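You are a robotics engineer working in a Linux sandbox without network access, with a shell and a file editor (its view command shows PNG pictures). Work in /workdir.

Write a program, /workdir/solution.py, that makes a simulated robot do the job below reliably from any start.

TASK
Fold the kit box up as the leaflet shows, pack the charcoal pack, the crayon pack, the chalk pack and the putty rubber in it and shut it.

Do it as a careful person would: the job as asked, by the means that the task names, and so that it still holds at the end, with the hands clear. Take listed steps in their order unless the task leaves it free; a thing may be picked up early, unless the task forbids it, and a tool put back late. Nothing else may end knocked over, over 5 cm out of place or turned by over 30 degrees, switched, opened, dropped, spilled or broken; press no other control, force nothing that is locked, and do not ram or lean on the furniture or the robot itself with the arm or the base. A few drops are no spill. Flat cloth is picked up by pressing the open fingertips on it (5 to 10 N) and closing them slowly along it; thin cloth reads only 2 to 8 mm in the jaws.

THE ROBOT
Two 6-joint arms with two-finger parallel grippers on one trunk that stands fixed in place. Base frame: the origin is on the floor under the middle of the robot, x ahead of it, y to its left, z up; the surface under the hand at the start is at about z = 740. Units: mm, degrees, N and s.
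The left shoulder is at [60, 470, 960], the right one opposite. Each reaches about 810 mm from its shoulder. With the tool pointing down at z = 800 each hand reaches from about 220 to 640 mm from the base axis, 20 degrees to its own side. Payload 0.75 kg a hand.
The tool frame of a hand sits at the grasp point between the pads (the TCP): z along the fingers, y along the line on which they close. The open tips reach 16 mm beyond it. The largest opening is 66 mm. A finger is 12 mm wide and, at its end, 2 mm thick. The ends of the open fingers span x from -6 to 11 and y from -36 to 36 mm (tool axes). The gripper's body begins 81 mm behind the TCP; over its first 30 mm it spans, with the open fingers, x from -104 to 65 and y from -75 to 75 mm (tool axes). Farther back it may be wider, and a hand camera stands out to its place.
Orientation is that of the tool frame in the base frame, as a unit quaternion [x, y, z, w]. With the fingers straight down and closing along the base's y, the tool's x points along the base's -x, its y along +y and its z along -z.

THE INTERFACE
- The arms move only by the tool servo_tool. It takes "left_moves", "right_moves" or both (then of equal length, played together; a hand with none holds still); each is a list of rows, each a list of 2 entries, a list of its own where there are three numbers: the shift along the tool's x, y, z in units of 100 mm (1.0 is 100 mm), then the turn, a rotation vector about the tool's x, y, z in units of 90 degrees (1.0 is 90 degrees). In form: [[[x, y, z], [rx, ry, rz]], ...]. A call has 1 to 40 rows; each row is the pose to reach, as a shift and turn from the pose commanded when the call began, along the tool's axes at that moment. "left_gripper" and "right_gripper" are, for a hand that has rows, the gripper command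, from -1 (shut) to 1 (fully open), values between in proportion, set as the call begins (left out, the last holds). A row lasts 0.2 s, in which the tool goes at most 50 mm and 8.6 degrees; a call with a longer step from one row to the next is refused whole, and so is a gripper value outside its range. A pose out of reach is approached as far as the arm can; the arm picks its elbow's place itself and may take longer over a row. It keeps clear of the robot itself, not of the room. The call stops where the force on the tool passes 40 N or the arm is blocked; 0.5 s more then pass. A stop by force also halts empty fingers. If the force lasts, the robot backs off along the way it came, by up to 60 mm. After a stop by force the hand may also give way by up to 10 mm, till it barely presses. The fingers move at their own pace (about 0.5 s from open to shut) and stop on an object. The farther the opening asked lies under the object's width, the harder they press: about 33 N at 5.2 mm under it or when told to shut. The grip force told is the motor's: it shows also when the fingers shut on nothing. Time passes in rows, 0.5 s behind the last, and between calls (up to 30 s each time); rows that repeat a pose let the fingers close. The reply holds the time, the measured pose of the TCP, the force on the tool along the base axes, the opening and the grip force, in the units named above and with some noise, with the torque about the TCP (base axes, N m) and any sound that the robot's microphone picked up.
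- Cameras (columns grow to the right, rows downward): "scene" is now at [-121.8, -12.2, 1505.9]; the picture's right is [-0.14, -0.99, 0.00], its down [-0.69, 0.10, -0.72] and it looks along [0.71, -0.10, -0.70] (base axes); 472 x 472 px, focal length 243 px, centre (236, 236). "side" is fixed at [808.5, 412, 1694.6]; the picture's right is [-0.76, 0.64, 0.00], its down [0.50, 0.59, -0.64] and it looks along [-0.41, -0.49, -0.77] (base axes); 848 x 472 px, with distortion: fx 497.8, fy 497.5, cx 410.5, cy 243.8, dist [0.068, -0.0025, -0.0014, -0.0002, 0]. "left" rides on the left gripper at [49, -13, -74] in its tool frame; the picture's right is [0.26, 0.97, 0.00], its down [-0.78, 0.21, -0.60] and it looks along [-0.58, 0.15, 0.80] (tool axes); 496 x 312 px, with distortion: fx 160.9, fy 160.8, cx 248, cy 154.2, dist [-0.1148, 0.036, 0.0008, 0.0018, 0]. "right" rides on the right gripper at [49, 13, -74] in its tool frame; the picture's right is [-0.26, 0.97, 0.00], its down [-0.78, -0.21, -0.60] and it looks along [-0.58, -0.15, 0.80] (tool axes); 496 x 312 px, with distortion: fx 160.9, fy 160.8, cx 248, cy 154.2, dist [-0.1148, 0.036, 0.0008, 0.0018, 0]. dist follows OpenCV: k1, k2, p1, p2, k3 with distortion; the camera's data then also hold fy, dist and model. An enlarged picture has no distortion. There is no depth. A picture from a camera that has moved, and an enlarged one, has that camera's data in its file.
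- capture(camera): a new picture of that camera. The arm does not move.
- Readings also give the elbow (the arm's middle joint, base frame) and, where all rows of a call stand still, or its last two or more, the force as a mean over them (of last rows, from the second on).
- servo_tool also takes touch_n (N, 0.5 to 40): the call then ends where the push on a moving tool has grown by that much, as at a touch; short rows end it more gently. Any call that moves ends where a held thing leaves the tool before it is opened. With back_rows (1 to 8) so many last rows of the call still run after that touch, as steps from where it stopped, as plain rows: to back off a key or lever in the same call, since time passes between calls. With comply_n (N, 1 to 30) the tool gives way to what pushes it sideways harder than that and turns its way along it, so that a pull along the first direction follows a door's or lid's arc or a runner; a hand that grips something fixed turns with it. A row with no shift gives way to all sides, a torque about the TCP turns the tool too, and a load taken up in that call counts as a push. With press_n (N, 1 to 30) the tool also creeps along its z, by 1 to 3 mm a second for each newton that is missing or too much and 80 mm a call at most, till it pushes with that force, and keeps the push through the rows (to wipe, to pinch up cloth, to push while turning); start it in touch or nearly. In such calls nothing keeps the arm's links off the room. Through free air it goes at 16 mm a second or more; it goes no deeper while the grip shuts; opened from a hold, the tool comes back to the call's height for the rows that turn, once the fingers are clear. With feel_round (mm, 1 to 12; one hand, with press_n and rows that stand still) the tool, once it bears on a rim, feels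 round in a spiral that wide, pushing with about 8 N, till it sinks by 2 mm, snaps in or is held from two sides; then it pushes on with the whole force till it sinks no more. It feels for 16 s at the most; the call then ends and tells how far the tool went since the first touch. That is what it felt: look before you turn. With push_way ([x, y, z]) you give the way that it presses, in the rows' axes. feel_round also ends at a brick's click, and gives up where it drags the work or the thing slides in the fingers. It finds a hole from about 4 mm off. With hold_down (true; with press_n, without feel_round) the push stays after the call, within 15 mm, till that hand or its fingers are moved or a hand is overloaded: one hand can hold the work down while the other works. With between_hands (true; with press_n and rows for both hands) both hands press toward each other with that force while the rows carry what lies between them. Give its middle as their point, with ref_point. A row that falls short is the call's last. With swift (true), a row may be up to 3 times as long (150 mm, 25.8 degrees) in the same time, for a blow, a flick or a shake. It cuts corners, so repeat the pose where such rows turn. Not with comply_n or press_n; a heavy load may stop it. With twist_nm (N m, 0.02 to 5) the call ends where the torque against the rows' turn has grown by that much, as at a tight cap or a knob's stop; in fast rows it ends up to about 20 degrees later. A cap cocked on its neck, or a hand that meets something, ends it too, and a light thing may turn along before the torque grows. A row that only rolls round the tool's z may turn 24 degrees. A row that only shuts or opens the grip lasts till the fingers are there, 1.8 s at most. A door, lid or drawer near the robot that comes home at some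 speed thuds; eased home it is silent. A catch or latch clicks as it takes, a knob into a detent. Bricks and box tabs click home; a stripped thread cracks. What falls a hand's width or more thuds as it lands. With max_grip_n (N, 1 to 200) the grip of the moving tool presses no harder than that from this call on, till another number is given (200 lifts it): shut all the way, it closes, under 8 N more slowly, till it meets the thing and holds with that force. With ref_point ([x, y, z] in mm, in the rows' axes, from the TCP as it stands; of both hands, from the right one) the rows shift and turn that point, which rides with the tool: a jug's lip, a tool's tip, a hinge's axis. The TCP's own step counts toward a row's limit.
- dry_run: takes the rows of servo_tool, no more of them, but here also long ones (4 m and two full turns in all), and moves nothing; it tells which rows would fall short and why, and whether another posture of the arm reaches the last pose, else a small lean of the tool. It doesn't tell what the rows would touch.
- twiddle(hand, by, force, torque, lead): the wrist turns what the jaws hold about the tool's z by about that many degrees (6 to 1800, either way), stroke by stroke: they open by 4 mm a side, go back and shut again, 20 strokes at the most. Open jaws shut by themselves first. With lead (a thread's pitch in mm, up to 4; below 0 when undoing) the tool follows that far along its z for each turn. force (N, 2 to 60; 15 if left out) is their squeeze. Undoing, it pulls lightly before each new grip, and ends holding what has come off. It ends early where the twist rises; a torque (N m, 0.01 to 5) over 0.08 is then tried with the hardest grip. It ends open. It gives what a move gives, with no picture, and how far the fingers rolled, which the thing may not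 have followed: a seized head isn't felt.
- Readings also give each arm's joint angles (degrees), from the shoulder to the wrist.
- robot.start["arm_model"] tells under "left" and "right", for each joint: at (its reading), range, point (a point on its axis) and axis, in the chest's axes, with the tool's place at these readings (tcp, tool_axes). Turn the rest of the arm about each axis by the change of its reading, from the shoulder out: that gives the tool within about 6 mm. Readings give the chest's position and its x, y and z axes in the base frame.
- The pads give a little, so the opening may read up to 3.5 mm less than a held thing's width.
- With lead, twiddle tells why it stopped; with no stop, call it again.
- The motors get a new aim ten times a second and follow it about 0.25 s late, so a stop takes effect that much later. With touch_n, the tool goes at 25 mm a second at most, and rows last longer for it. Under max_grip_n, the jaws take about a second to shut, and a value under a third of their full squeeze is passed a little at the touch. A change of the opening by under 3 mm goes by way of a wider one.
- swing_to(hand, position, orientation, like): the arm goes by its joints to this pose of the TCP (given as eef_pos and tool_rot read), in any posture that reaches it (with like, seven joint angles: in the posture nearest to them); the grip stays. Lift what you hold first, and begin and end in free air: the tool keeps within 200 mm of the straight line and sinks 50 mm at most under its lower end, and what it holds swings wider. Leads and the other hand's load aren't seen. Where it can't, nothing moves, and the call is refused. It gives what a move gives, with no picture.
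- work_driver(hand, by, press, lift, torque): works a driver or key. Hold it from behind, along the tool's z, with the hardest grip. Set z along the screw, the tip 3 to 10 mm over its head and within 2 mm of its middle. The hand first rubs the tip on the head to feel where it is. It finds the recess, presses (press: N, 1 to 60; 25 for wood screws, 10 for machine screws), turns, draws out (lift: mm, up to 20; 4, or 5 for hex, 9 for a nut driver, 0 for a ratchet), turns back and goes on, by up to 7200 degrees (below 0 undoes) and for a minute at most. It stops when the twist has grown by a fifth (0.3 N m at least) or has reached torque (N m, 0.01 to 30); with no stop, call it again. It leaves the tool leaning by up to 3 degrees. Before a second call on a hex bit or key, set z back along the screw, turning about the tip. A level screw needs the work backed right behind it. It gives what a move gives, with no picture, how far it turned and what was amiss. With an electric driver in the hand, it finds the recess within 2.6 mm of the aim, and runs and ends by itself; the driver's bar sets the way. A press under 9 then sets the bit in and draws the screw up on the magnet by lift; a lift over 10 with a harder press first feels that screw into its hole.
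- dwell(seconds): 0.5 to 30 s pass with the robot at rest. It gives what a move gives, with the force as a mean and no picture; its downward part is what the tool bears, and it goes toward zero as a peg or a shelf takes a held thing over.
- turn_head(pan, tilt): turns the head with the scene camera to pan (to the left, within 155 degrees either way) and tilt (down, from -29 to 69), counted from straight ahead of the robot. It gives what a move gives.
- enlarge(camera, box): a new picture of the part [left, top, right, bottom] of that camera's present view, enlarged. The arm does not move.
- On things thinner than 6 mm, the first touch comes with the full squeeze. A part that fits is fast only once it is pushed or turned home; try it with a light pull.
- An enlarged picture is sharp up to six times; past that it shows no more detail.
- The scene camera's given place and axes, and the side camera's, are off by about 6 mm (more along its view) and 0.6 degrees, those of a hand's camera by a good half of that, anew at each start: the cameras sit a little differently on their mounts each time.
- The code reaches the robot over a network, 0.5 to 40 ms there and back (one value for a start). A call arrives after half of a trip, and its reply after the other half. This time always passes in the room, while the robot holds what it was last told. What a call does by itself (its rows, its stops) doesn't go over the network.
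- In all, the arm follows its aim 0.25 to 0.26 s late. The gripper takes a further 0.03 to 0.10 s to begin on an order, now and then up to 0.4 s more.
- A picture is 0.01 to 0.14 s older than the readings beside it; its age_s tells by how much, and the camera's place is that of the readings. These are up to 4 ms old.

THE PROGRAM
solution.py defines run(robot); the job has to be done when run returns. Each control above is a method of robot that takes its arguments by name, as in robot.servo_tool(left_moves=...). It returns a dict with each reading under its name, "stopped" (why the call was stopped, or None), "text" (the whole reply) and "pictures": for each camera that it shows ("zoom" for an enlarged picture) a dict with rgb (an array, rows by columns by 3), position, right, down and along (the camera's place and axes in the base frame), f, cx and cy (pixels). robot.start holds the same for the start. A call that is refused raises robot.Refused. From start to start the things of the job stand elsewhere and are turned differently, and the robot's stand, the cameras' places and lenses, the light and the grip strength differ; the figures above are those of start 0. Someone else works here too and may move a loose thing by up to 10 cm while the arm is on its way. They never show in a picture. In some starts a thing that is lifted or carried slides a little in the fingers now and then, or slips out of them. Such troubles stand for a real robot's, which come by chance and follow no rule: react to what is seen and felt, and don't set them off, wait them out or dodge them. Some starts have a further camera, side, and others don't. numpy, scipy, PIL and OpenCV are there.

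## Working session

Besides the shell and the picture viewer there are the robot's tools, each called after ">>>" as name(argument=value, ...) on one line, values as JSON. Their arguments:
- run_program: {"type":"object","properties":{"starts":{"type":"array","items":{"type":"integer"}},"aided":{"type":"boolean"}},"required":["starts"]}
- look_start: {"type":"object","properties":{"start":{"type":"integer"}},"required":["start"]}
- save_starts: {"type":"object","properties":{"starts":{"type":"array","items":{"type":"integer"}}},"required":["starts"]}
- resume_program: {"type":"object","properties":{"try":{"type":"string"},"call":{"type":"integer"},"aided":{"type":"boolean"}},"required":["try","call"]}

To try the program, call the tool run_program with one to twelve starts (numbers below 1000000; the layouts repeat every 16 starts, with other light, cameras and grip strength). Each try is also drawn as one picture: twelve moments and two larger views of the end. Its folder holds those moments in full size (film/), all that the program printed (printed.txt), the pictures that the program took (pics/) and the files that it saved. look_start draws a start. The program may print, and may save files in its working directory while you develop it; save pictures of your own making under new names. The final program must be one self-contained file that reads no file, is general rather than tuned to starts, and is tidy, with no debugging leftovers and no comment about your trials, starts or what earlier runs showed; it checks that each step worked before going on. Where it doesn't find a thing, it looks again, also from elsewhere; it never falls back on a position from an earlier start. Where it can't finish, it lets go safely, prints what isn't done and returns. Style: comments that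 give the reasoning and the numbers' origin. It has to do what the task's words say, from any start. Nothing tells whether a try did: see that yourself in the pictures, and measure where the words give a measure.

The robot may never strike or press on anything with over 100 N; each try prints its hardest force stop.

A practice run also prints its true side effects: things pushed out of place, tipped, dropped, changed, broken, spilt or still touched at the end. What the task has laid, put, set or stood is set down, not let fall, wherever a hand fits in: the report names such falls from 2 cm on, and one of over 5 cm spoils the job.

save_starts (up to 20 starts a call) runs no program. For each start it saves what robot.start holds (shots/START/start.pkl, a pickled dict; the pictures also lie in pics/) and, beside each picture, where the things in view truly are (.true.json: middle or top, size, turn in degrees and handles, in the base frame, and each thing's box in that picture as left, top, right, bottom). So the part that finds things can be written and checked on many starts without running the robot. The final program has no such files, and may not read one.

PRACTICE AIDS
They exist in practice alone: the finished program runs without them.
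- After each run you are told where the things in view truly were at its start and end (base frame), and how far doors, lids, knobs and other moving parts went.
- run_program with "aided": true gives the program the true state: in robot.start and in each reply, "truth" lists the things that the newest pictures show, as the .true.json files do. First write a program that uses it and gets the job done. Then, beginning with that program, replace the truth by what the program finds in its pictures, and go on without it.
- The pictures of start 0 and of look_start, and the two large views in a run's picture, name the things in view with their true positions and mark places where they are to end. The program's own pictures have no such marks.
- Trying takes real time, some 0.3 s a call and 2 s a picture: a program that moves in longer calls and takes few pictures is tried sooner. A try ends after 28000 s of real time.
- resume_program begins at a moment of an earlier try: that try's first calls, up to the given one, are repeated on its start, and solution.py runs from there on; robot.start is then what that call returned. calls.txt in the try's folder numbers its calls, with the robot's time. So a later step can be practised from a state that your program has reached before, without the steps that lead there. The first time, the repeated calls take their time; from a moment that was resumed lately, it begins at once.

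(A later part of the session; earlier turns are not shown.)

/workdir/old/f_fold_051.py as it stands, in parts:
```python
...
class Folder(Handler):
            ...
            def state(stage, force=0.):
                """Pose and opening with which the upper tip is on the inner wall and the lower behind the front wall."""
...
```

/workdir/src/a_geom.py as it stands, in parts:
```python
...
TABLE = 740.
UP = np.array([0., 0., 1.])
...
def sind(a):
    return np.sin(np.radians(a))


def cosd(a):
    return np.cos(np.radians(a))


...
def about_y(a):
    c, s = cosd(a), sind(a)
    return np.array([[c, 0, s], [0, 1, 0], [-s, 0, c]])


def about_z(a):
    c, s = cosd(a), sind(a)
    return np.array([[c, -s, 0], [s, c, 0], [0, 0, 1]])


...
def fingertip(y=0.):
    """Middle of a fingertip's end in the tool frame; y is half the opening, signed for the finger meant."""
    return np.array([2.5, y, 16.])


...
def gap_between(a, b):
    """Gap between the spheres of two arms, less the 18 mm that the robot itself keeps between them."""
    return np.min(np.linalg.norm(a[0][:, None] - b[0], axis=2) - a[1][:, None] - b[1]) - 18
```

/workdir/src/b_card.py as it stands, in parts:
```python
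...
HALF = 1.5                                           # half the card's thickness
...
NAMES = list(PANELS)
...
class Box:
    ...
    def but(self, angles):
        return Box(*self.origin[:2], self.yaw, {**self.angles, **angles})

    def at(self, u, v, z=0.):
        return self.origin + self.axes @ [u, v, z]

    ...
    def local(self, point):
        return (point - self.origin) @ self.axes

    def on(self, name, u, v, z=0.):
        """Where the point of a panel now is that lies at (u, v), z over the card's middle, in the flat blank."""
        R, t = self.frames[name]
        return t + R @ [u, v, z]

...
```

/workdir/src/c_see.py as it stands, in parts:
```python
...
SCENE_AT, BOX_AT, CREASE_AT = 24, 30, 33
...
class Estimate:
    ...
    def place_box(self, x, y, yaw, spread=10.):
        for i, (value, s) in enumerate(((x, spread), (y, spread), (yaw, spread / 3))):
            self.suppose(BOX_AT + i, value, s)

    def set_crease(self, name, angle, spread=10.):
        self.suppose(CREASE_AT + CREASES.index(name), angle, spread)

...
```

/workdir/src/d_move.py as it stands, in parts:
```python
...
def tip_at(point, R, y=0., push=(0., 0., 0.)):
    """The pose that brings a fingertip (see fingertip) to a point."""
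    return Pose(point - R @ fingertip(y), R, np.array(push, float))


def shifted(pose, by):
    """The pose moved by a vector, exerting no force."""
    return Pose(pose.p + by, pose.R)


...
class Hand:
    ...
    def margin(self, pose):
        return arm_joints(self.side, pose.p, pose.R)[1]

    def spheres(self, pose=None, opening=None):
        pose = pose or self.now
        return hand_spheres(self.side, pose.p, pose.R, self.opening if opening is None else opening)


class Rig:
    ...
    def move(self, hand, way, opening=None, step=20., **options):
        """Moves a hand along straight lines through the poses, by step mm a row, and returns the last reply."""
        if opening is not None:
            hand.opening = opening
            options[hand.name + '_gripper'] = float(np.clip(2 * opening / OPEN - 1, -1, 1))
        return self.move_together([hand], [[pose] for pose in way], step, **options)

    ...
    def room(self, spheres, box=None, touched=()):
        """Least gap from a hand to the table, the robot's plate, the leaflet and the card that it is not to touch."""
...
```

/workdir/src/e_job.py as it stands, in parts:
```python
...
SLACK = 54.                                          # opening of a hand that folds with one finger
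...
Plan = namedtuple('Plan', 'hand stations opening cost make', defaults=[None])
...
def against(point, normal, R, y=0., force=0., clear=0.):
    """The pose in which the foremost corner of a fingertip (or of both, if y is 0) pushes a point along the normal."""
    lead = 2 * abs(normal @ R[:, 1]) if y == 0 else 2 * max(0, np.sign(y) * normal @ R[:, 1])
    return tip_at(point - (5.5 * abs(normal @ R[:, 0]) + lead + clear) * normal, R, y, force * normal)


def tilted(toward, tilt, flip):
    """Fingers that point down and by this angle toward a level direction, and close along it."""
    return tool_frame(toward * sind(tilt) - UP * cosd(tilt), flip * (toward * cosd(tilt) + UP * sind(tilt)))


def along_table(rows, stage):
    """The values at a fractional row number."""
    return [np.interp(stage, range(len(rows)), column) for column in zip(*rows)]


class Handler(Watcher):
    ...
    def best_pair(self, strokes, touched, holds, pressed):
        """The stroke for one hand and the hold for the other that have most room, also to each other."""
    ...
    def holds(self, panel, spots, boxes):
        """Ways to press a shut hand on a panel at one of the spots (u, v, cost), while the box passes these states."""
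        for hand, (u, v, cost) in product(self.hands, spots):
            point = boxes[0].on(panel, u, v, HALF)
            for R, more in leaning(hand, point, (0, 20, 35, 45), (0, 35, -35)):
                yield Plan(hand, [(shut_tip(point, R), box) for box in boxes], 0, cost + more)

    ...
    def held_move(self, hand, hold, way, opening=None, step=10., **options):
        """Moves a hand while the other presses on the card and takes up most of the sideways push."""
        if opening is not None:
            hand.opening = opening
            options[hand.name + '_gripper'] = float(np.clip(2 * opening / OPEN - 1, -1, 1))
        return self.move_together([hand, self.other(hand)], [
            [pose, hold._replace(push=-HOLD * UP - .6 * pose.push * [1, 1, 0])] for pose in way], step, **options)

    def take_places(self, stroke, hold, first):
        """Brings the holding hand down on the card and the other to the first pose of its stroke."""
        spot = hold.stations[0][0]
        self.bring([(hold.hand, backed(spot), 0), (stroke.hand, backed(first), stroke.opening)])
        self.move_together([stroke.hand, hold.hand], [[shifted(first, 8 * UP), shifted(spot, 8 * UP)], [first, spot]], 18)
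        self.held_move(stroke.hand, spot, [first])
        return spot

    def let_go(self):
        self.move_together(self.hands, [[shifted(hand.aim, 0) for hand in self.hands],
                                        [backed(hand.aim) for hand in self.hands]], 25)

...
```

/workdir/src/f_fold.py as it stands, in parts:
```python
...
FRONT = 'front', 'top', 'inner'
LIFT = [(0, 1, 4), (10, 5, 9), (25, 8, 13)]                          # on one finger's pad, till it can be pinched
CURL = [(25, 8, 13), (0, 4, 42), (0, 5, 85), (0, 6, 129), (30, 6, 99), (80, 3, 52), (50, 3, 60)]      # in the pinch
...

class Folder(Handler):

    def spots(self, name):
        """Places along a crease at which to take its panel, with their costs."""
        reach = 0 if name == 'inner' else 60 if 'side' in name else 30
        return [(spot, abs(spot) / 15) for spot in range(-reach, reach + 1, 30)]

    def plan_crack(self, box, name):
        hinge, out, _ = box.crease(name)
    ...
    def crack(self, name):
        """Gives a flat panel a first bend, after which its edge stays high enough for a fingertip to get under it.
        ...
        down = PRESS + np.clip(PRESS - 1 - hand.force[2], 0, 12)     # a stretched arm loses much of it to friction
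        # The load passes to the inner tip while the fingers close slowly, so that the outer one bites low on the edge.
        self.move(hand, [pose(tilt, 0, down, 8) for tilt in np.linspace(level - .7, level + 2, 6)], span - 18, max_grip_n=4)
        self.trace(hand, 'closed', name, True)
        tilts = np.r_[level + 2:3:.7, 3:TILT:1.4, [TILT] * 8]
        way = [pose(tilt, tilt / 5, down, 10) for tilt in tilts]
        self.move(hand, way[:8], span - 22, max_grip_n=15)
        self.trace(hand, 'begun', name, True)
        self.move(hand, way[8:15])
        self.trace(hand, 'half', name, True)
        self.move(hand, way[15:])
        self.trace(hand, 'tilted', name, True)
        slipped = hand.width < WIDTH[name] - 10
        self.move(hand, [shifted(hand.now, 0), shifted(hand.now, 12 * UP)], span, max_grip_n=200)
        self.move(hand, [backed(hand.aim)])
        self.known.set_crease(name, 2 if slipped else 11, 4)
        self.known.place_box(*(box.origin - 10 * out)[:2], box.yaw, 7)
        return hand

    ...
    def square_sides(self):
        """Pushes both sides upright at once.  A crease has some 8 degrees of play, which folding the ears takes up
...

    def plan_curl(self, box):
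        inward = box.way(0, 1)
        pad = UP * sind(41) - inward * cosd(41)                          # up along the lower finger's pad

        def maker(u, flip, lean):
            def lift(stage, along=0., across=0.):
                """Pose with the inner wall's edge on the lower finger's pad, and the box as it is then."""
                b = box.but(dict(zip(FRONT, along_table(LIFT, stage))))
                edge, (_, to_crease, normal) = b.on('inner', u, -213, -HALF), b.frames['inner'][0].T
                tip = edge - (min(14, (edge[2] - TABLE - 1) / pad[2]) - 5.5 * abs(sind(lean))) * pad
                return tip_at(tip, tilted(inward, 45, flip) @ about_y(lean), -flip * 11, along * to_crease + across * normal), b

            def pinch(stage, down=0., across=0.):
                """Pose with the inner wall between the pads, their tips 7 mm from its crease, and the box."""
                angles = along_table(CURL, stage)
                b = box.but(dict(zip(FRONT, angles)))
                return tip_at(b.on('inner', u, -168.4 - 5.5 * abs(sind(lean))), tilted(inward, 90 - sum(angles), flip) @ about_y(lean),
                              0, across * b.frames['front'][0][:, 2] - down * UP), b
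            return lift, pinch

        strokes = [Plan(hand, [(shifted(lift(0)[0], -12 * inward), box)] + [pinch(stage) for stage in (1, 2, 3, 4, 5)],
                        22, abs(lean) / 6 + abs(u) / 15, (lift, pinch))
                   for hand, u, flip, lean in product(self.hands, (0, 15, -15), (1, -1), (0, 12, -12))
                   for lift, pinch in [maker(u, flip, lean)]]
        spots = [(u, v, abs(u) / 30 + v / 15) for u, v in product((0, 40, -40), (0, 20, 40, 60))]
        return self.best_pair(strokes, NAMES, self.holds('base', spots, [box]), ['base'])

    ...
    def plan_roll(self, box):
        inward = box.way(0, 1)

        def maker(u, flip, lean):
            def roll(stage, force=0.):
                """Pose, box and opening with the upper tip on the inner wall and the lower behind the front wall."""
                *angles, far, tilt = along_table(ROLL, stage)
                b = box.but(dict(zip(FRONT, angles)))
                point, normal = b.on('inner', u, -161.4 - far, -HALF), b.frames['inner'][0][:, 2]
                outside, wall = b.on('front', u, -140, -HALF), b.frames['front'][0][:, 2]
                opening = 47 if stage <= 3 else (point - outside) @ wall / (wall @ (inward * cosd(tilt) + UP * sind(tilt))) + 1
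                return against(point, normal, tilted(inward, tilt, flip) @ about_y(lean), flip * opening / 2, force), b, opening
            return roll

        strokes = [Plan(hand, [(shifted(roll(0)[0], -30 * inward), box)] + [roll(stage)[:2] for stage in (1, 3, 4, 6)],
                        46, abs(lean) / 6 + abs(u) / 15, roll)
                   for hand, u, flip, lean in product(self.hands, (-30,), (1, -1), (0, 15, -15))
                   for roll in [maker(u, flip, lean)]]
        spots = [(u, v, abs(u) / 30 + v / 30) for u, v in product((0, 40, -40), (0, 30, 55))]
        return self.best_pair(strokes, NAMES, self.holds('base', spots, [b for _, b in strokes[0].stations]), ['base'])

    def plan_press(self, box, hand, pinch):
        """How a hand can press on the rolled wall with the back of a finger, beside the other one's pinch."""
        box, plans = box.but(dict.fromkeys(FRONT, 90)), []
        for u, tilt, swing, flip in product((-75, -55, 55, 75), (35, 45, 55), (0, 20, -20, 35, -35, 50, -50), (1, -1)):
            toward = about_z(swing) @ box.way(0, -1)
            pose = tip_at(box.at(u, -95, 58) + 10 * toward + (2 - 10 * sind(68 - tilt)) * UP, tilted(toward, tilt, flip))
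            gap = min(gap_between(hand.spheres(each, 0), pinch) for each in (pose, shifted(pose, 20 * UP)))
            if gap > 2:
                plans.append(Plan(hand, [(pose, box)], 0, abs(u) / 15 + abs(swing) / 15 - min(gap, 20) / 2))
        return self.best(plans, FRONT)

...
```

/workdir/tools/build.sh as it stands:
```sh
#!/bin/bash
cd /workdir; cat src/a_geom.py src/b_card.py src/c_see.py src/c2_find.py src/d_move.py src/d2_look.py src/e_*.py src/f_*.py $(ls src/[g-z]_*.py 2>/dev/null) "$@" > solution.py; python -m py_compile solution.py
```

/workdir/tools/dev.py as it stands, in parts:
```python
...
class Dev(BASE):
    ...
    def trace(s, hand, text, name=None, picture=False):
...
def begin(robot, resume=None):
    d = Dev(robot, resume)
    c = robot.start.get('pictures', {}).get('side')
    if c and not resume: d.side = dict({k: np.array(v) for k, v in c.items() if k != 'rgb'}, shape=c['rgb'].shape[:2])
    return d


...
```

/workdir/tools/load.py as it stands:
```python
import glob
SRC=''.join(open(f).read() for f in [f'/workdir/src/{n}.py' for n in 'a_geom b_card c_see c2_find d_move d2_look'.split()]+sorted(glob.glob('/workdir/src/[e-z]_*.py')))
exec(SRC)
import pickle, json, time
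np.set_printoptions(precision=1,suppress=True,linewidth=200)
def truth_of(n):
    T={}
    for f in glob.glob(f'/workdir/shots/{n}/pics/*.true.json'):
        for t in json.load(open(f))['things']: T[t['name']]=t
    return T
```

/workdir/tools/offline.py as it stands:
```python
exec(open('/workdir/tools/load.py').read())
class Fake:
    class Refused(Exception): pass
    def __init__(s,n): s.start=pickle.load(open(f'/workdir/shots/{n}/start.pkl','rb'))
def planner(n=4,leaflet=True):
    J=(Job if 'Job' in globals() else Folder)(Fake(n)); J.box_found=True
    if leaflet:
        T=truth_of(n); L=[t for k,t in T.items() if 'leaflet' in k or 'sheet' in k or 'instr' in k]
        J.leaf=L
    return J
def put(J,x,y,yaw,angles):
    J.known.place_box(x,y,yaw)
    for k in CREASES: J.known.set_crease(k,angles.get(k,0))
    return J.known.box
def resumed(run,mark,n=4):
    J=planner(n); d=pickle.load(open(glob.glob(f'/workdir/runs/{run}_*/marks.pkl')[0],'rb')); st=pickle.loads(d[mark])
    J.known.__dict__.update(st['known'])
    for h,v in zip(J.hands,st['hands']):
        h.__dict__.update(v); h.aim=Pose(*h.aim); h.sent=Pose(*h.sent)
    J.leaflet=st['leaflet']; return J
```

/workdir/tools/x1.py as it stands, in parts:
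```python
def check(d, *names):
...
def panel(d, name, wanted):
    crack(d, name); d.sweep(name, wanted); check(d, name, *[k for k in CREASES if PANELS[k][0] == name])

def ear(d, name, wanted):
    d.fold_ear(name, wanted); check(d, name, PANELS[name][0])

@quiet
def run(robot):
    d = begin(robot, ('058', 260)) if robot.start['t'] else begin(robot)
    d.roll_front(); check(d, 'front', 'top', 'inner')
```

```bash
cd /workdir; export OMP_NUM_THREADS=1 OPENBLAS_NUM_THREADS=1; cp src/f_fold.py old/f_fold_curl.py; python - <<'E'
s=open('src/f_fold.py').read()
i=s.index("    def plan_curl(self, box):")
s=s[:i]+'''    def plan_raise(self, box):
        inward = box.way(0, 1)
        pad = UP * sind(41) - inward * cosd(41)                          # up along the lower finger's pad

        def maker(u, flip, lean):
            def lift(stage, along=0., across=0.):
                """Pose with the inner wall's edge on the lower finger's pad, and the box as it is then."""
                b = box.but(dict(zip(FRONT, along_table(LIFT, stage))))
                edge, (_, to_crease, normal) = b.on('inner', u, -213, -HALF), b.frames['inner'][0].T
                tip = edge + 14 * to_crease if to_crease[2] < -pad[2] else edge - min(14, (edge[2] - TABLE - 1) / pad[2]) * pad
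                return tip_at(tip + 5.5 * abs(sind(lean)) * pad, tilted(inward, 45, flip) @ about_y(lean), -flip * SLACK / 2,
                              along * to_crease + across * normal), b
            return lift

        strokes = [Plan(hand, [(shifted(lift(0)[0], -12 * inward), box), lift(2), lift(4)], SLACK, abs(lean) / 6 + abs(u) / 15, lift)
                   for hand, u, flip, lean in product(self.hands, (0, 15, -15), (1, -1), (0, 12, -12))
                   for lift in [maker(u, flip, lean)]]
        spots = [(u, v, abs(u) / 30 + v / 30) for u, v in product((0, 40, -40), (0, 30, 55))]
        return self.best_pair(strokes, NAMES, self.holds('base', spots, [b for _, b in strokes[0].stations]), ['base'])

    def raise_front(self):
        """Lifts the front wall by the inner wall's edge, so far that both fingers can then get behind it."""
        box = self.known.box
        stroke, hold = self.plan_raise(box)
        hand, lift, inward = stroke.hand, stroke.make, box.way(0, 1)
        spot = self.take_places(stroke, hold, stroke.stations[0][0])
        names = ['front', 'top', 'inner', 'front ear+', 'front ear-', 'side+', 'side-']
        self.held_move(hand, spot, [lift(0, 3)[0]] + [lift(k, 3 * (k < 1.5), 1 + 1.5 * k)[0] for k in np.linspace(0, 2, 9)], step=6)
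        self.trace(hand, 'lift 2', names, True)
        self.held_move(hand, spot, [lift(k, 0, 1 + 1.5 * k)[0] for k in np.r_[2:4:.25, [4] * 20]])
        self.trace(hand, 'lift 4', names, True)
        self.held_move(hand, spot, [lift(3)[0], lift(2.6)[0], shifted(lift(2.6)[0], -50 * inward)], step=20)
        self.let_go()
        for name, angle in zip(FRONT, ROLL[0]):
            self.known.set_crease(name, angle, 8)
        self.known.place_box(*self.known.state[BOX_AT:CREASE_AT], 5)
        return hand

    def plan_roll(self, box):
        inward = box.way(0, 1)

        def maker(u, flip, lean):
            def roll(stage, force=0.):
                """Pose, box and opening with the upper tip on the inner wall and the lower behind the front wall."""
                *angles, far, tilt = along_table(ROLL, stage)
                b = box.but(dict(zip(FRONT, angles)))
                point, normal = b.on('inner', u, -161.4 - far, -HALF), b.frames['inner'][0][:, 2]
                opening = 47 if stage <= 4 else (point - b.on('front', u, -140, -HALF)) @ inward / cosd(tilt)
                return against(point, normal, tilted(inward, tilt, flip) @ about_y(lean), flip * opening / 2, force), b, opening
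            return roll

        strokes = [Plan(hand, [(shifted(roll(0)[0], -30 * inward), box)] + [roll(stage)[:2] for stage in (1, 2, 4, 7)],
                        47, abs(lean) / 6 + abs(u) / 15, roll)
                   for hand, u, flip, lean in product(self.hands, (0, 20, -20), (1, -1), (0, 15, -15))
                   for roll in [maker(u, flip, lean)]]
        spots = [(u, v, abs(u) / 30 + v / 30) for u, v in product((0, 40, -40), (0, 30, 55))]
        return self.best_pair(strokes, NAMES, self.holds('base', spots, [b for _, b in strokes[0].stations]), ['base'])

    def roll_front(self):
        """Raises the front wall, and rolls its top and the inner wall over the ears till the tabs are home."""
        box = self.known.box
        stroke, hold = self.plan_roll(box)
        hand, roll = stroke.hand, stroke.make
        spot = self.take_places(stroke, hold, stroke.stations[0][0])
        names = ['front', 'top', 'inner', 'front ear+', 'front ear-', 'side+', 'side-']
        stages = 0, 2, 3, 4, 4.5, 5, 5.5, 6, 6.5, 7
        for last, stage in zip(stages, stages[1:]):
            way = [roll(k, np.interp(k, (0, 2, 3, 4, 5, 7), (0, 4, 7, 7, 5, 0)))[0] for k in np.linspace(last, stage, 4 if last else 9)]
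            self.held_move(hand, spot, way[bool(last):], roll(stage)[2], step=10, max_grip_n=20)
            self.trace(hand, 'stage %.2f (%.0f)' % (stage, roll(stage)[2]), names, True)
        self.held_move(hand, spot, [hand.aim] * 5, 0, max_grip_n=200)
        self.trace(hand, 'pinched', names, True)
        self.held_move(hand, spot, [hand.aim._replace(push=-15 * UP)] * 8)
        self.trace(hand, 'pressed', names, True)
        self.held_move(hand, spot, [shifted(hand.aim, 0)] * 3, 24)
        self.trace(hand, 'opened', names, True)
        self.let_go()
        for name in FRONT:
            self.known.set_crease(name, 90, 5)
        self.known.place_box(*self.known.state[BOX_AT:CREASE_AT], 5)
        return hand
'''
i=s.index("LIFT = ["); j=s.index("class Folder")
s=s[:i]+'''LIFT = [(0, 1, 4), (10, 5, 9), (25, 8, 13), (50, 7, 12), (82, 5, 10)]       # with the edge on one finger's pad
# Between the open fingers; with how far from its crease the inner wall is touched, and the tilt of the tool.
ROLL = [(42, 1, 7, 25, 50), (66, 3, 8, 27, 48), (91, 5, 10, 30, 45), (91, 45, 12, 32, 38), (91, 92, 14, 35, 22),
        (91, 95, 38, 37, 12), (91, 92, 62, 38, 4), (90, 90, 90, 38, 0)]


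'''+s[j:]
open('src/f_fold.py','w').write(s)
s=open('tools/x1.py').read()
i=s.index("@quiet")
s=s[:i]+'''@quiet
def run(robot):
    d = begin(robot, ('048', 78)) if robot.start['t'] else begin(robot)
    panel(d, 'side-', 91); panel(d, 'side+', 91)
    for name in ('front ear-', 'back ear-', 'front ear+', 'back ear+'): ear(d, name, 84)
    d.square_sides(); check(d, 'side+', 'side-')
    crack(d, 'inner'); d.raise_front(); check(d, 'front', 'top', 'inner')
    d.roll_front(); check(d, 'front', 'top', 'inner')
'''
open('tools/x1.py','w').write(s)
E
cat > /tmp/b.py <<'E'
exec(open('tools/offline.py').read())
J=resumed('058',260); box=J.known.box.but(dict(front=0,top=1,inner=5))
st,ho=J.plan_raise(box); print(st.hand.name, st.cost, ho.cost, box.local(ho.stations[0][0].p))
box=box.but(dict(front=42,top=1,inner=7))
st,ho=J.plan_roll(box); print(st.hand.name, st.cost, ho.cost, box.local(ho.stations[0][0].p))
for k in np.arange(0,7.1,.5):
    p,b,w=st.make(k); print(k,[box.local(p.p+p.R@fingertip(y)) for y in (w/2,-w/2)],round(w),round(st.hand.margin(p)))
E
python /tmp/b.py && tools/build.sh tools/dev.py tools/x1.py
```

```text
left 0.0 3.3333333333333335 [ 0.2 37.1 20.7]
left 0.0 3.3333333333333335 [ 0.3 41.2 17.8]
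0.0 [array([  -0. , -194.9,   22.6]), array([   0. , -164.7,   58.6])] 47 35
0.5 [array([   0. , -181.9,   36.4]), array([   0. , -151.1,   71.9])] 47 38
1.0 [array([   0. , -166.1,   47. ]), array([   0. , -134.7,   82. ])] 47 39
1.5 [array([   0. , -147.4,   54.7]), array([   0. , -115.1,   88.8])] 47 38
2.0 [array([   0. , -127.2,   57.6]), array([  0. , -94. ,  90.9])] 47 36
2.5 [array([   0. , -115.7,   55.5]), array([  0. , -80.5,  86.6])] 47 33
3.0 [array([   0. , -106.4,   48.6]), array([  0. , -69.3,  77.5])] 47 31
3.5 [array([   0. , -101.9,   39.3]), array([  0. , -61.2,  62.8])] 47 28
4.0 [array([   0. , -103.5,   27.8]), array([  0. , -59.9,  45.4])] 47 28
4.5 [array([   0. , -102.3,   24.8]), array([  0. , -62. ,  37.1])] 42 30
5.0 [array([   0. , -102.3,   21.6]), array([  0. , -66.2,  29.3])] 37 32
5.5 [array([   0. , -102.3,   20. ]), array([ -0. , -70.8,  24.4])] 32 33
6.0 [array([   0. , -102.3,   18.6]), array([  0. , -76.4,  20.4])] 26 32
6.5 [array([  -0. , -102.7,   17. ]), array([  0. , -84.5,  17.6])] 18 31
7.0 [array([  -0. , -103. ,   16.6]), array([ -0. , -93.2,  16.6])] 10 31
```

>>> resume_program(try="060_start4", call=78, aided=true)

```text
start 4: the program ran to its end; ended at 262 s after 46 calls; force stops 1, the hardest at 40 N; side effects: kit box is still touched; picture: runs/061_start4/film.png
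truly, at the start (base frame, mm): kit box middle [412.0, 35.0, 741.0], turned -165.0 degrees; charcoal pack middle [512.0, 430.0, 749.0], turned -65.0 degrees; kit box inside top [413.0, 33.0, 743.0], turned -165.0 degrees; crayon pack middle [650.0, 365.0, 748.0], turned 138.0 degrees; chalk pack middle [631.0, -557.0, 750.0], turned 45.0 degrees; putty rubber middle [500.0, -499.0, 749.0], turned 42.0 degrees; kit box front wall middle [378.0, 158.0, 741.0], turned to -0.0 degrees (shut 90.0, open 0.0); kit box wall top middle [370.0, 187.0, 741.0], turned to -0.0 degrees (shut 90.0, open 0.0); kit box right lid wing middle [371.0, -241.0, 741.0], turned to 0.0 degrees (shut 90.0, open 0.0); kit box right back ear middle [328.0, -121.0, 741.0], turned to 0.0 degrees (shut 90.0, open 0.0); kit box inner wall middle [362.0, 215.0, 741.0], turned to 0.0 degrees (shut 90.0, open 0.0); kit box lid middle [479.0, -207.0, 741.0], turned to 0.0 degrees (shut 90.0, open 0.0); kit box left front ear middle [497.0, 190.0, 741.0], turned to -0.0 degrees (shut 90.0, open 0.0); kit box back wall middle [447.0, -89.0, 741.0], turned to -0.0 degrees (shut 90.0, open 0.0); kit box right front ear middle [260.0, 125.0, 741.0], turned to -0.0 degrees (shut 90.0, open 0.0); kit box left side middle [531.0, 68.0, 741.0], turned to 0.0 degrees (shut 90.0, open 0.0)
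truly, at the end (base frame, mm): kit box middle [421.0, 105.0, 741.0], turned -178.0 degrees; charcoal pack middle [512.0, 430.0, 749.0], turned -65.0 degrees; kit box inside top [421.0, 103.0, 743.0], turned -178.0 degrees; crayon pack middle [650.0, 365.0, 748.0], turned 138.0 degrees; chalk pack middle [631.0, -557.0, 750.0], turned 45.0 degrees; putty rubber middle [500.0, -499.0, 749.0], turned 42.0 degrees; kit box right side middle [299.0, 102.0, 748.0], turned to 13.8 degrees (shut 90.0, open 0.0); kit box right back ear middle [302.0, -26.0, 748.0], turned to 0.2 degrees (shut 90.0, open 0.0); kit box right front ear middle [295.0, 229.0, 748.0], turned to 0.1 degrees (shut 90.0, open 0.0); kit box back wall middle [425.0, -23.0, 742.0], turned to 0.0 degrees (shut 90.0, open 0.0); kit box front wall middle [417.0, 233.0, 742.0], turned to 0.2 degrees (shut 90.0, open 0.0); kit box wall top middle [416.0, 263.0, 742.0], turned to 0.4 degrees (shut 90.0, open 0.0); kit box left side middle [516.0, 108.0, 768.0], turned to 92.3 degrees (shut 90.0, open 0.0); kit box inner wall middle [416.0, 292.0, 742.0], turned to -0.0 degrees (shut 90.0, open 0.0); kit box right lid wing middle [315.0, -153.0, 742.0], turned to 0.2 degrees (shut 90.0, open 0.0); kit box left back ear middle [538.0, -13.0, 769.0], turned to -38.1 degrees (shut 90.0, open 0.0)
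truly, parts that move: kit box front wall turns from 90 (shut) to 0 (open) degrees: -0 at the start, -0 to 0.3 on the way, 0.2 at the end; kit box wall top turns from 90 (shut) to 0 (open) degrees: -0 at the start, -0 to 0.6 on the way, 0.4 at the end; kit box right lid wing turns from 90 (shut) to 0 (open) degrees: 0 at the start, 0 to 0.2 on the way, 0.2 at the end; kit box right back ear turns from 90 (shut) to 0 (open) degrees: 0 at the start, 0 to 0.2 on the way, 0.2 at the end; kit box inner wall turns from 90 (shut) to 0 (open) degrees: 0 at the start, 0 to 0 on the way, -0 at the end; kit box lid turns from 90 (shut) to 0 (open) degrees: 0 at the start, -0.3 to 0.1 on the way, -0.3 at the end; kit box left front ear turns from 90 (shut) to 0 (open) degrees: -0 at the start, -72.9 to 0.1 on the way, -38.1 at the end; kit box back wall turns from 90 (shut) to 0 (open) degrees: -0 at the start, -0.1 to 0.2 on the way, 0 at the end
ts limit at 40 N (the readings are from after the stop); the commanded pose is now the measured one
```

```bash
cd /workdir; cat > tools/tr.sh <<'E'
#!/bin/bash
# short trace of a run: tr.sh NNN [tail lines] [start]
f=$(ls /workdir/runs/$1_start${3:-*}/trace.txt | head -1)
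sed 's/front ear/fe/g; s/back ear/be/g; s/side/s/g; s/  */ /g; s/\[ /[/g; s/\.0\b//g; s/ true / T/; s/ tilt 0//' $f | grep -v '^ *File\|^ *~\|^ *\^' | tail -${2:-60} | cut -c1-${W:-210}
E
chmod +x tools/tr.sh; tools/tr.sh 061 70 | grep -v "closed\|begun\|half"
```

```text
[90] l tilted: err [1.8 -4.4 -2.2] F [-11.5 4. 17.6] w 49.5 g 13.6 s-=28.2 box [416, 104, 741] -179 0
[95] update True box [409.6 105.2] -179.1 T[411, 103] -179 | s- 9/9
== MARK 95 t=210 real=26 s-
[105] l held 156 by 18.5 N: err [0.7 -1.4 -3.5] F [-4.3 0.5 11.7] w 55.8 g 3.2 s-=159.3 box [410, 105, 741] -179 0
[110] update True box [409.8 105.7] -178.4 T[410, 105] -179 | s- 93/93 | fe- -39/-38 | be- -37/-38
== MARK 110 t=236 real=46 s-
[123] l tilted: err [3.7 0.7 -1.8] F [12. -4.5 23.3] w 50.3 g 10.8 s+=32.3 box [419, 104, 741] -179 0
STOP 124 stopped in row 2 (left hand): the force on the tool passed its limit at 40 N (the readings are from after the stop); the commanded pose is now the measured one
Traceback (most recent call last):
<run_path>.Trouble: stopped in row 2 (left hand): the force on the tool passed its limit at 40 N (the readings are from after the stop); the commanded pose is now the measured one
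```

```bash
cd /workdir; python - <<'E'
s=open('src/f_fold.py').read()
s=s.replace("""        self.move(hand, [shifted(hand.now, 0), shifted(hand.now, 12 * UP)], span, max_grip_n=200)
""","""        self.move(hand, [shifted(hand.now, 0)._replace(push=-5 * UP)])
        self.move(hand, [shifted(hand.aim, 0), shifted(hand.aim, 12 * UP)], span, max_grip_n=200)
""")
for t in ("closed","begun","half"): s=s.replace("        self.trace(hand, '%s', name, True)\n"%t,"")
s=s.replace("""        self.move(hand, way[8:15])
        self.move(hand, way[15:])
""","""        self.move(hand, way[8:])
""")
open('src/f_fold.py','w').write(s)
s=open('tools/x1.py').read()
s=s.replace("('048', 78)","('061', 110)").replace("panel(d, 'side-', 91); panel(d, 'side+', 91)","panel(d, 'side+', 90)")
open('tools/x1.py','w').write(s)
E
tools/build.sh tools/dev.py tools/x1.py
```

```text
(no output)
```

>>> resume_program(try="061_start4", call=110, aided=true)

```text
start 4: the program ran to its end; ended at 324 s after 45 calls; force stops 0; side effects: none; picture: runs/062_start4/film.png
truly, at the start (base frame, mm): kit box middle [412.0, 35.0, 741.0], turned -165.0 degrees; charcoal pack middle [512.0, 430.0, 749.0], turned -65.0 degrees; kit box inside top [413.0, 33.0, 743.0], turned -165.0 degrees; crayon pack middle [650.0, 365.0, 748.0], turned 138.0 degrees; chalk pack middle [631.0, -557.0, 750.0], turned 45.0 degrees; putty rubber middle [500.0, -499.0, 749.0], turned 42.0 degrees; kit box front wall middle [378.0, 158.0, 741.0], turned to -0.0 degrees (shut 90.0, open 0.0); kit box wall top middle [370.0, 187.0, 741.0], turned to -0.0 degrees (shut 90.0, open 0.0); kit box right lid wing middle [371.0, -241.0, 741.0], turned to 0.0 degrees (shut 90.0, open 0.0); kit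 box right back ear middle [328.0, -121.0, 741.0], turned to 0.0 degrees (shut 90.0, open 0.0); kit box inner wall middle [362.0, 215.0, 741.0], turned to 0.0 degrees (shut 90.0, open 0.0); kit box lid middle [479.0, -207.0, 741.0], turned to 0.0 degrees (shut 90.0, open 0.0); kit box left front ear middle [497.0, 190.0, 741.0], turned to -0.0 degrees (shut 90.0, open 0.0); kit box back wall middle [447.0, -89.0, 741.0], turned to -0.0 degrees (shut 90.0, open 0.0); kit box right front ear middle [260.0, 125.0, 741.0], turned to -0.0 degrees (shut 90.0, open 0.0); kit box left side middle [531.0, 68.0, 741.0], turned to 0.0 degrees (shut 90.0, open 0.0)
truly, at the end (base frame, mm): kit box middle [424.0, 104.0, 742.0], turned -180.0 degrees; charcoal pack middle [512.0, 430.0, 749.0], turned -65.0 degrees; kit box inside top [424.0, 102.0, 743.0], turned -180.0 degrees; crayon pack middle [650.0, 365.0, 748.0], turned 138.0 degrees; chalk pack middle [631.0, -557.0, 750.0], turned 45.0 degrees; putty rubber middle [500.0, -499.0, 749.0], turned 42.0 degrees; kit box left front ear middle [493.0, 206.0, 770.0], turned to 82.9 degrees (shut 90.0, open 0.0); kit box back wall middle [425.0, -25.0, 741.0], turned to -0.0 degrees (shut 90.0, open 0.0); kit box wall top middle [423.0, 262.0, 742.0], turned to 0.4 degrees (shut 90.0, open 0.0); kit box front wall middle [423.0, 232.0, 742.0], turned to 0.0 degrees (shut 90.0, open 0.0); kit box inner wall middle [423.0, 291.0, 742.0], turned to -0.0 degrees (shut 90.0, open 0.0); kit box right side middle [326.0, 103.0, 768.0], turned to 87.4 degrees (shut 90.0, open 0.0); kit box right back ear middle [319.0, -24.0, 768.0], turned to -16.2 degrees (shut 90.0, open 0.0); kit box left side middle [523.0, 105.0, 768.0], turned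 to 85.1 degrees (shut 90.0, open 0.0); kit box left back ear middle [542.0, -17.0, 766.0], turned to -38.1 degrees (shut 90.0, open 0.0); kit box right front ear middle [317.0, 229.0, 768.0], turned to -16.2 degrees (shut 90.0, open 0.0)
truly, parts that move: kit box front wall turns from 90 (shut) to 0 (open) degrees: -0 at the start, -0 to 0.4 on the way, 0 at the end; kit box wall top turns from 90 (shut) to 0 (open) degrees: -0 at the start, -0 to 0.6 on the way, 0.4 at the end; kit box right lid wing turns from 90 (shut) to 0 (open) degrees: 0 at the start, 0 to 0.2 on the way, 0.2 at the end; kit box right back ear turns from 90 (shut) to 0 (open) degrees: 0 at the start, -36.1 to 0.2 on the way, -16.2 at the end; kit box inner wall turns from 90 (shut) to 0 (open) degrees: 0 at the start, 0 to 0 on the way, -0 at the end; kit box lid turns from 90 (shut) to 0 (open) degrees: 0 at the start, -0.3 to 0.1 on the way, -0 at the end; kit box left front ear turns from 90 (shut) to 0 (open) degrees: -0 at the start, -72.9 to 144.6 on the way, 82.9 at the end; kit box back wall turns from 90 (shut) to 0 (open) degrees: -0 at the start, -0.1 to 0.2 on the way, -0 at the end
e two hands cannot get there together')
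<run_path>.Trouble: the two hands cannot get there together
```

```bash
cd /workdir; tools/tr.sh 062 70 
```

```text
[119] l tilted: err [3.5 0.5 -2.3] F [15.6 -9.4 23.6] w 50.5 g 13.1 s+=31.9 box [419, 104, 741] -179 0
[125] update True box [420.4 104.2] -178.9 T[423, 103] -179 | s+ 13/12 | s- 93/92 | fe- -38/-38 | be- -38/-38
== MARK 125 t=264 real=20 s+
[135] r held 155 by 17.2 N: err [4.3 0.6 -2.9] F [9.9 8.6 15.8] w 55 g 2.6 s+=148.9 box [424, 104, 741] -179 0
[140] update True box [422.6 104.3] -179.3 T[424, 104] -180 | s+ 88/87 | s- 93/92 | fe+ -16/-16 | fe- -38/-38 | be+ -16/-16 | be- -39/-38
== MARK 140 t=297 real=45 s+
[150] l held 141 by -3.1 N: err [0.4 1.3 -1.5] F [1.3 -1. 3.5] w 0.1 g 17.8 fe-=141.4 s-=88.1 box [424, 104, 741] -180 0
[155] update True box [422.6 104.7] -179.3 T[424, 104] -180 | s+ 88/87 | s- 87/85 | fe+ -16/-16 | fe- 83/83 | be+ -16/-16 | be- -37/-38
== MARK 155 t=324 real=77 fe-
Traceback (most recent call last):
<run_path>.Trouble: the two hands cannot get there together
```

```bash
cd /workdir; python - <<'E'
s=open('tools/x1.py').read()
s=s.replace("('061', 110)","('062', 155)").replace("    panel(d, 'side+', 90)\n","").replace("('front ear-', 'back ear-', 'front ear+', 'back ear+')","('front ear+',)")
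open('tools/x1.py','w').write(s)
E
tools/build.sh tools/dev.py tools/x1.py
```

```text
(no output)
```

>>> resume_program(try="062_start4", call=155, aided=true)

```text
start 4: the program ran to its end; ended at 486 s after 108 calls; force stops 0; side effects: none; picture: runs/063_start4/film.png
truly, at the start (base frame, mm): kit box middle [412.0, 35.0, 741.0], turned -165.0 degrees; charcoal pack middle [512.0, 430.0, 749.0], turned -65.0 degrees; kit box inside top [413.0, 33.0, 743.0], turned -165.0 degrees; crayon pack middle [650.0, 365.0, 748.0], turned 138.0 degrees; chalk pack middle [631.0, -557.0, 750.0], turned 45.0 degrees; putty rubber middle [500.0, -499.0, 749.0], turned 42.0 degrees; kit box front wall middle [378.0, 158.0, 741.0], turned to -0.0 degrees (shut 90.0, open 0.0); kit box wall top middle [370.0, 187.0, 741.0], turned to -0.0 degrees (shut 90.0, open 0.0); kit box right lid wing middle [371.0, -241.0, 741.0], turned to 0.0 degrees (shut 90.0, open 0.0); kit box right back ear middle [328.0, -121.0, 741.0], turned to 0.0 degrees (shut 90.0, open 0.0); kit box inner wall middle [362.0, 215.0, 741.0], turned to 0.0 degrees (shut 90.0, open 0.0); kit box lid middle [479.0, -207.0, 741.0], turned to 0.0 degrees (shut 90.0, open 0.0); kit box left front ear middle [497.0, 190.0, 741.0], turned to -0.0 degrees (shut 90.0, open 0.0); kit box back wall middle [447.0, -89.0, 741.0], turned to -0.0 degrees (shut 90.0, open 0.0); kit box right front ear middle [260.0, 125.0, 741.0], turned to -0.0 degrees (shut 90.0, open 0.0); kit box left side middle [531.0, 68.0, 741.0], turned to 0.0 degrees (shut 90.0, open 0.0)
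truly, at the end (base frame, mm): kit box middle [431.0, 72.0, 741.0], turned -180.0 degrees; charcoal pack middle [512.0, 430.0, 749.0], turned -65.0 degrees; kit box inside top [431.0, 70.0, 743.0], turned -180.0 degrees; crayon pack middle [650.0, 365.0, 748.0], turned 138.0 degrees; chalk pack middle [631.0, -557.0, 750.0], turned 45.0 degrees; putty rubber middle [500.0, -499.0, 749.0], turned 42.0 degrees; kit box inner wall middle [431.0, 184.0, 804.0], turned to 38.9 degrees (shut 90.0, open 0.0); kit box wall top middle [431.0, 206.0, 786.0], turned to 56.2 degrees (shut 90.0, open 0.0); kit box front wall middle [431.0, 191.0, 762.0], turned to 50.3 degrees (shut 90.0, open 0.0); kit box left front ear middle [498.0, 171.0, 768.0], turned to 87.2 degrees (shut 90.0, open 0.0); kit box right front ear middle [362.0, 172.0, 769.0], turned to 85.2 degrees (shut 90.0, open 0.0); kit box left back ear middle [545.0, -49.0, 768.0], turned to -37.8 degrees (shut 90.0, open 0.0); kit box left side middle [527.0, 72.0, 768.0], turned to 90.0 degrees (shut 90.0, open 0.0); kit box right side middle [333.0, 72.0, 768.0], turned to 87.6 degrees (shut 90.0, open 0.0); kit box back wall middle [431.0, -56.0, 742.0], turned to 0.0 degrees (shut 90.0, open 0.0); kit box right back ear middle [325.0, -55.0, 768.0], turned to -16.1 degrees (shut 90.0, open 0.0)
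truly, parts that move: kit box front wall turns from 90 (shut) to 0 (open) degrees: -0 at the start, -0.7 to 90.7 on the way, 50.3 at the end; kit box wall top turns from 90 (shut) to 0 (open) degrees: -0 at the start, -1.5 to 96.8 on the way, 56.2 at the end; kit box right lid wing turns from 90 (shut) to 0 (open) degrees: 0 at the start, 0 to 0.2 on the way, 0.2 at the end; kit box right back ear turns from 90 (shut) to 0 (open) degrees: 0 at the start, -36.1 to 0.2 on the way, -16.1 at the end; kit box inner wall turns from 90 (shut) to 0 (open) degrees: 0 at the start, 0 to 72.1 on the way, 38.9 at the end; kit box lid turns from 90 (shut) to 0 (open) degrees: 0 at the start, -0.1 to 2.6 on the way, 2.6 at the end; kit box left front ear turns from 90 (shut) to 0 (open) degrees: -0 at the start, -38.1 to 144.6 on the way, 87.2 at the end; kit box back wall turns from 90 (shut) to 0 (open) degrees: -0 at the start, -0 to 3.2 on the way, 0 at the end
```

```bash
cd /workdir; tools/tr.sh 063 70 
```

```text
[165] l held 141 by -2.3 N: err [1.3 -0.3 -0.9] F [-0.2 -0.8 -0.6] w 0 g 18 fe+=142 s+=84.6 box [424, 104, 741] -179 0
[170] update True box [421.9 104.7] -179.2 T[424, 104] -179 | s+ 84/84 | s- 87/85 | fe+ 84/84 | fe- 82/83 | be+ -16/-16 | be- -38/-38
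== MARK 170 t=346 real=21 fe+
[175] r squared: err [6.2 -1.7 0.1] F [12.3 17.6 3.6] w 0 g 18 s+=92 s-=92 box [422, 105, 742] -179 0
[176] l squared: err [-4. -2.2 1.6] F [-16.8 7.8 -3.1] w 0 g 18.1 s+=92 s-=92 box [422, 105, 742] -179 0
[180] update True box [420.9 106. ] -179 T[423, 106] -179 | s+ 89/88 | s- 93/92 | fe+ 83/84 | fe- 83/83 | be+ -16/-16 | be- -40/-38
== MARK 180 t=357 real=32 s+
[189] l tilted: err [-1.6 -1.7 -0.7] F [3. -10. 20.7] w 53.6 g 13.5 inner=20 box [423, 99, 741] -179 0
[195] update True box [423.3 90.4] -179.4 T[425, 89] -179 | s+ 88/88 | s- 93/92 | fe+ 83/83 | fe- 83/83 | be+ -16/-16 | be- -38/-38 | inner 3/4
== MARK 195 t=384 real=62 inner
[203] l tilted: err [-1.7 -2.3 -0.9] F [3.9 -9.8 20.5] w 52.1 g 12.8 inner=25.3 box [425, 83, 742] -180 0
[209] update True box [424.2 79.2] -179.9 T[426, 78] -180 | s+ 88/88 | s- 94/92 | fe+ 83/83 | fe- 82/82 | be+ -16/-16 | be- -37/-38 | inner 8/8
== MARK 209 t=404 real=83 inner
[215] l lift 2: err [1.2 0.1 -0.6] F [2.9 -1.7 -7.9] w 54.2 g 0.8 front=21.8 top=8.1 inner=18.2 fe+=83.3 fe-=82.8 s+=87.6 s-=89.7 box [427, 78, 741] -180 0
[217] l lift 4: err [-0.5 2.5 0.7] F [5.8 -4.8 3. ] w 53.9 g 0.2 front=79.5 top=7.1 inner=17.2 fe+=88.2 fe-=88.5 s+=85.4 s-=87.1 box [427, 78, 741] -180 0
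[222] update True box [426.8 79.8] -179.8 T[427, 78] -180 | s+ 86/85 | s- 89/87 | fe+ 84/84 | fe- 83/83 | be+ -16/-16 | be- -37/-38 | front 41/42 | top 2/1 | inner 11/11
== MARK 222 t=435 real=114 front
[228] l stage 2.00 (47): err [-0.2 -0.5 -1.6] F [3.6 -3.4 -2.4] w 46.3 g 0 front=90.3 top=4.1 inner=13.3 fe+=90 fe-=89.8 s+=84.4 s-=86.2 box [427, 79, 741] -180 0
[230] l stage 3.00 (47): err [-1.2 -2.9 -3.1] F [7.3 -8.5 5.6] w 46.3 g 0.1 front=90.7 top=36.1 inner=26.1 fe+=92.6 fe-=93.3 s+=84.3 s-=86.1 box [427, 79, 741] -180 0
[232] l stage 4.00 (47): err [-2. -1.9 0.3] F [7. -5.6 7.3] w 46.8 g 0.5 front=90.7 top=65.2 inner=46.3 fe+=95.7 fe-=95.1 s+=86.4 s-=86.1 box [427, 79, 741] -180 0
[234] l stage 4.50 (42): err [-0.6 -1.4 -2. ] F [6.4 -4.2 5.9] w 42.6 g 1.2 front=88.3 top=81 inner=45.4 fe+=90.6 fe-=90.4 s+=88.2 s-=88.2 box [427, 79, 741] -180 0
[236] l stage 5.00 (37): err [-0.2 -1.2 -1.5] F [4.7 -4.5 5.7] w 36.5 g 3.6 front=88 top=91.9 inner=45.1 fe+=89.6 fe-=89.6 s+=89.3 s-=89.3 box [427, 79, 741] -180 0
STOP 237 stopped in row 3 (left hand): the held thing left the tool; the commanded pose is now the measured one
[239] l stage 5.50 (32): err [0.9 -1.6 -1.6] F [6.2 -5.3 3.8] w 30.7 g 2.7 front=88.5 top=96.5 inner=50.4 fe+=89.6 fe-=89.6 s+=90 s-=90 box [427, 79, 741] -180 0
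STOP 240 stopped in row 3 (left hand): the held thing left the tool; the commanded pose is now the measured one
[242] l stage 6.00 (26): err [0.3 -1.2 -0.6] F [6.2 -5.6 3.8] w 24.9 g 1.8 front=88.8 top=96.8 inner=59.6 fe+=89.5 fe-=89.5 s+=90 s-=90 box [427, 79, 741] 180 0
[244] l stage 6.50 (18): err [0.5 2. 1.7] F [6.4 -4.2 5.1] w 21.4 g 13.5 front=88.9 top=96.3 inner=63.8 fe+=89.6 fe-=89.6 s+=90 s-=90 box [427, 78, 741] 180 0
[246] l stage 7.00 (10): err [1.5 5.7 2.5] F [6.2 -0.8 3.8] w 21.5 g 18.2 front=88.9 top=95.9 inner=64.4 fe+=89.6 fe-=89.6 s+=90 s-=90 box [426, 79, 741] 180 0
[248] l pinched: err [1.4 5.7 2.5] F [6.8 -2.8 4.4] w 21.5 g 22.9 front=88.9 top=95.3 inner=65.2 fe+=89.6 fe-=89.6 s+=90 s-=90 box [426, 79, 741] 180 0
[250] l pressed: err [1.2 5.6 2.4] F [0.5 2.1 19.2] w 21.1 g 21.7 front=88.9 top=94.4 inner=66.5 fe+=89.6 fe-=89.6 s+=90 s-=90 box [426, 79, 741] 180 0
[252] l opened: err [4.1 4.4 -4.7] F [-0.4 5.4 1. ] w 25 g 5.7 front=88.9 top=96 inner=64.2 fe+=89.6 fe-=89.6 s+=90 s-=90 box [425, 82, 741] -180 0
STOP 253 stopped in row 7 (left hand): the held thing left the tool; the commanded pose is now the measured one
STOP 254 stopped in row 3 (left hand): the held thing left the tool; the commanded pose is now the measured one
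[258] update False box [428. 93.] -180 T[428, 93] -180 tilt 13 | s+ 90/90 | s- 90/90 | fe+ 90/90 | fe- 90/90 | be+ -16/-16 | be- -38/-38 | front 88/88 | top 88/88 | inner 67/67 | back 3/3
[263] update True box [428. 95.1] -179.7 T[431, 72] -180 | s+ 91/88 | s- 90/90 | fe+ 89/85 | fe- 89/87 | be+ -16/-16 | be- -38/-38 | front 88/50 | top 88/56 | inner 67/39 | back 2/0
== MARK 263 t=486 real=188 front
```

```bash
cd /workdir; export OMP_NUM_THREADS=1 OPENBLAS_NUM_THREADS=1; cp src/f_fold.py old/f_fold_direct.py; python - <<'E'
new=open('src/f_fold.py').read(); old=open('old/f_fold_curl.py').read()
s=old[:old.index("class Folder")]+new[new.index("class Folder"):new.index("    def plan_raise")]+old[old.index("    def plan_curl"):old.index("    def plan_press")]
s=s.replace("product(self.hands, (-30,), (1, -1), (0, 15, -15))","product(self.hands, (0, 20, -20), (1, -1), (0, 15, -15))")
s+='''    def plan_seat(self, box):
        """One hand pinches the double wall, the other presses on its top with the back of a finger."""
        box, inward = box.but(dict.fromkeys(FRONT, 90)), box.way(0, 1)
        pinches = [Plan(hand, [(tip_at(box.at(u, -98, 17), tilted(inward, 0, flip) @ about_y(lean)), box)], 10, abs(lean) / 6 + abs(u) / 30)
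                   for hand, u, flip, lean in product(self.hands, (0, 30, -30, 50, -50), (1, -1), (0, 15, -15))]
        presses = [Plan(hand, [(tip_at(box.at(u, -95, 58) + 10 * toward + (2 - 10 * sind(68 - tilt)) * UP, tilted(toward, tilt, flip)), box)],
                        0, abs(u) / 15 + abs(swing) / 15 + (55 - tilt) / 5)
                   for hand, u, tilt, swing, flip in product(self.hands, (-65, -45, 45, 65), (45, 55), (0, 20, -20, 35, -35), (1, -1))
                   for toward in [about_z(swing) @ -inward]]
        return self.best_pair(pinches, FRONT + ('front ear+', 'front ear-'), presses, FRONT + ('front ear+', 'front ear-'))
'''
open('src/f_fold.py','w').write(s)
E
cat > /tmp/b.py <<'E'
exec(open('tools/offline.py').read())
J=resumed('058',260); A=dict(J.known.box.angles)
for x,y,yaw in [(428,96,180),(428,40,180),(428,-10,180),(428,-60,180),(390,-10,180),(460,-10,180),(428,-10,165),(428,-10,195)]:
    box=put(J,x,y,yaw,A)
    try:
        a,p=J.plan_seat(box); b=p.stations[0][1]
        print((x,y,yaw),a.hand.name,box.local(a.stations[0][0].p),a.stations[0][0].R[:,2]@box.axes*100,round(a.hand.margin(a.stations[0][0])),'|',box.local(p.stations[0][0].p),p.stations[0][0].R[:,2]@box.axes*100,'margin %.0f room %.0f gap %.0f'%(p.hand.margin(p.stations[0][0]),J.room(p.hand.spheres(p.stations[0][0],0),b,NAMES), gap_between(a.hand.spheres(a.stations[0][0],10),p.hand.spheres(p.stations[0][0],0))))
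    except Trouble as e: print((x,y,yaw),e)
E
python /tmp/b.py
```

```text
(428, 96, 180) left [-52.5 -98.   33. ] [   0.    0. -100.] 24 | [ 67.8 -94.6  67.4] [-24.2 -66.4 -70.7] margin 3 room 20 gap 24
(428, 40, 180) left [-52.5 -98.   33. ] [   0.    0. -100.] 18 | [ 67.8 -95.4  67.4] [-40.6 -57.9 -70.7] margin 8 room 27 gap 28
(428, -10, 180) left [ 56.6 -98.   31.8] [-25.9   0.  -96.6] 30 | [-47.5 -91.9  66.9] [ -0.  -81.9 -57.4] margin 5 room 32 gap 18
(428, -60, 180) left [ 56.6 -98.   31.8] [-25.9   0.  -96.6] 23 | [-47.5 -91.9  66.9] [ -0.  -81.9 -57.4] margin 12 room 32 gap 18
(390, -10, 180) left [-36.6 -98.   31.8] [ 25.9   0.  -96.6] 10 | [ 67.5 -91.9  66.9] [ -0.  -81.9 -57.4] margin 18 room 17 gap 18
(460, -10, 180) left [-52.5 -98.   33. ] [   0.    0. -100.] 1 | [ 67.8 -94.6  67.4] [-24.2 -66.4 -70.7] margin 5 room 20 gap 24
(428, -10, 165) left [ 56.6 -98.   31.8] [-25.9   0.  -96.6] 28 | [-47.5 -91.9  66.9] [  0.  -81.9 -57.4] margin 10 room 32 gap 18
(428, -10, 195) left [-36.6 -98.   31.8] [ 25.9   0.  -96.6] 12 | [ 67.5 -91.9  66.9] [  0.  -81.9 -57.4] margin 12 room 17 gap 18
```

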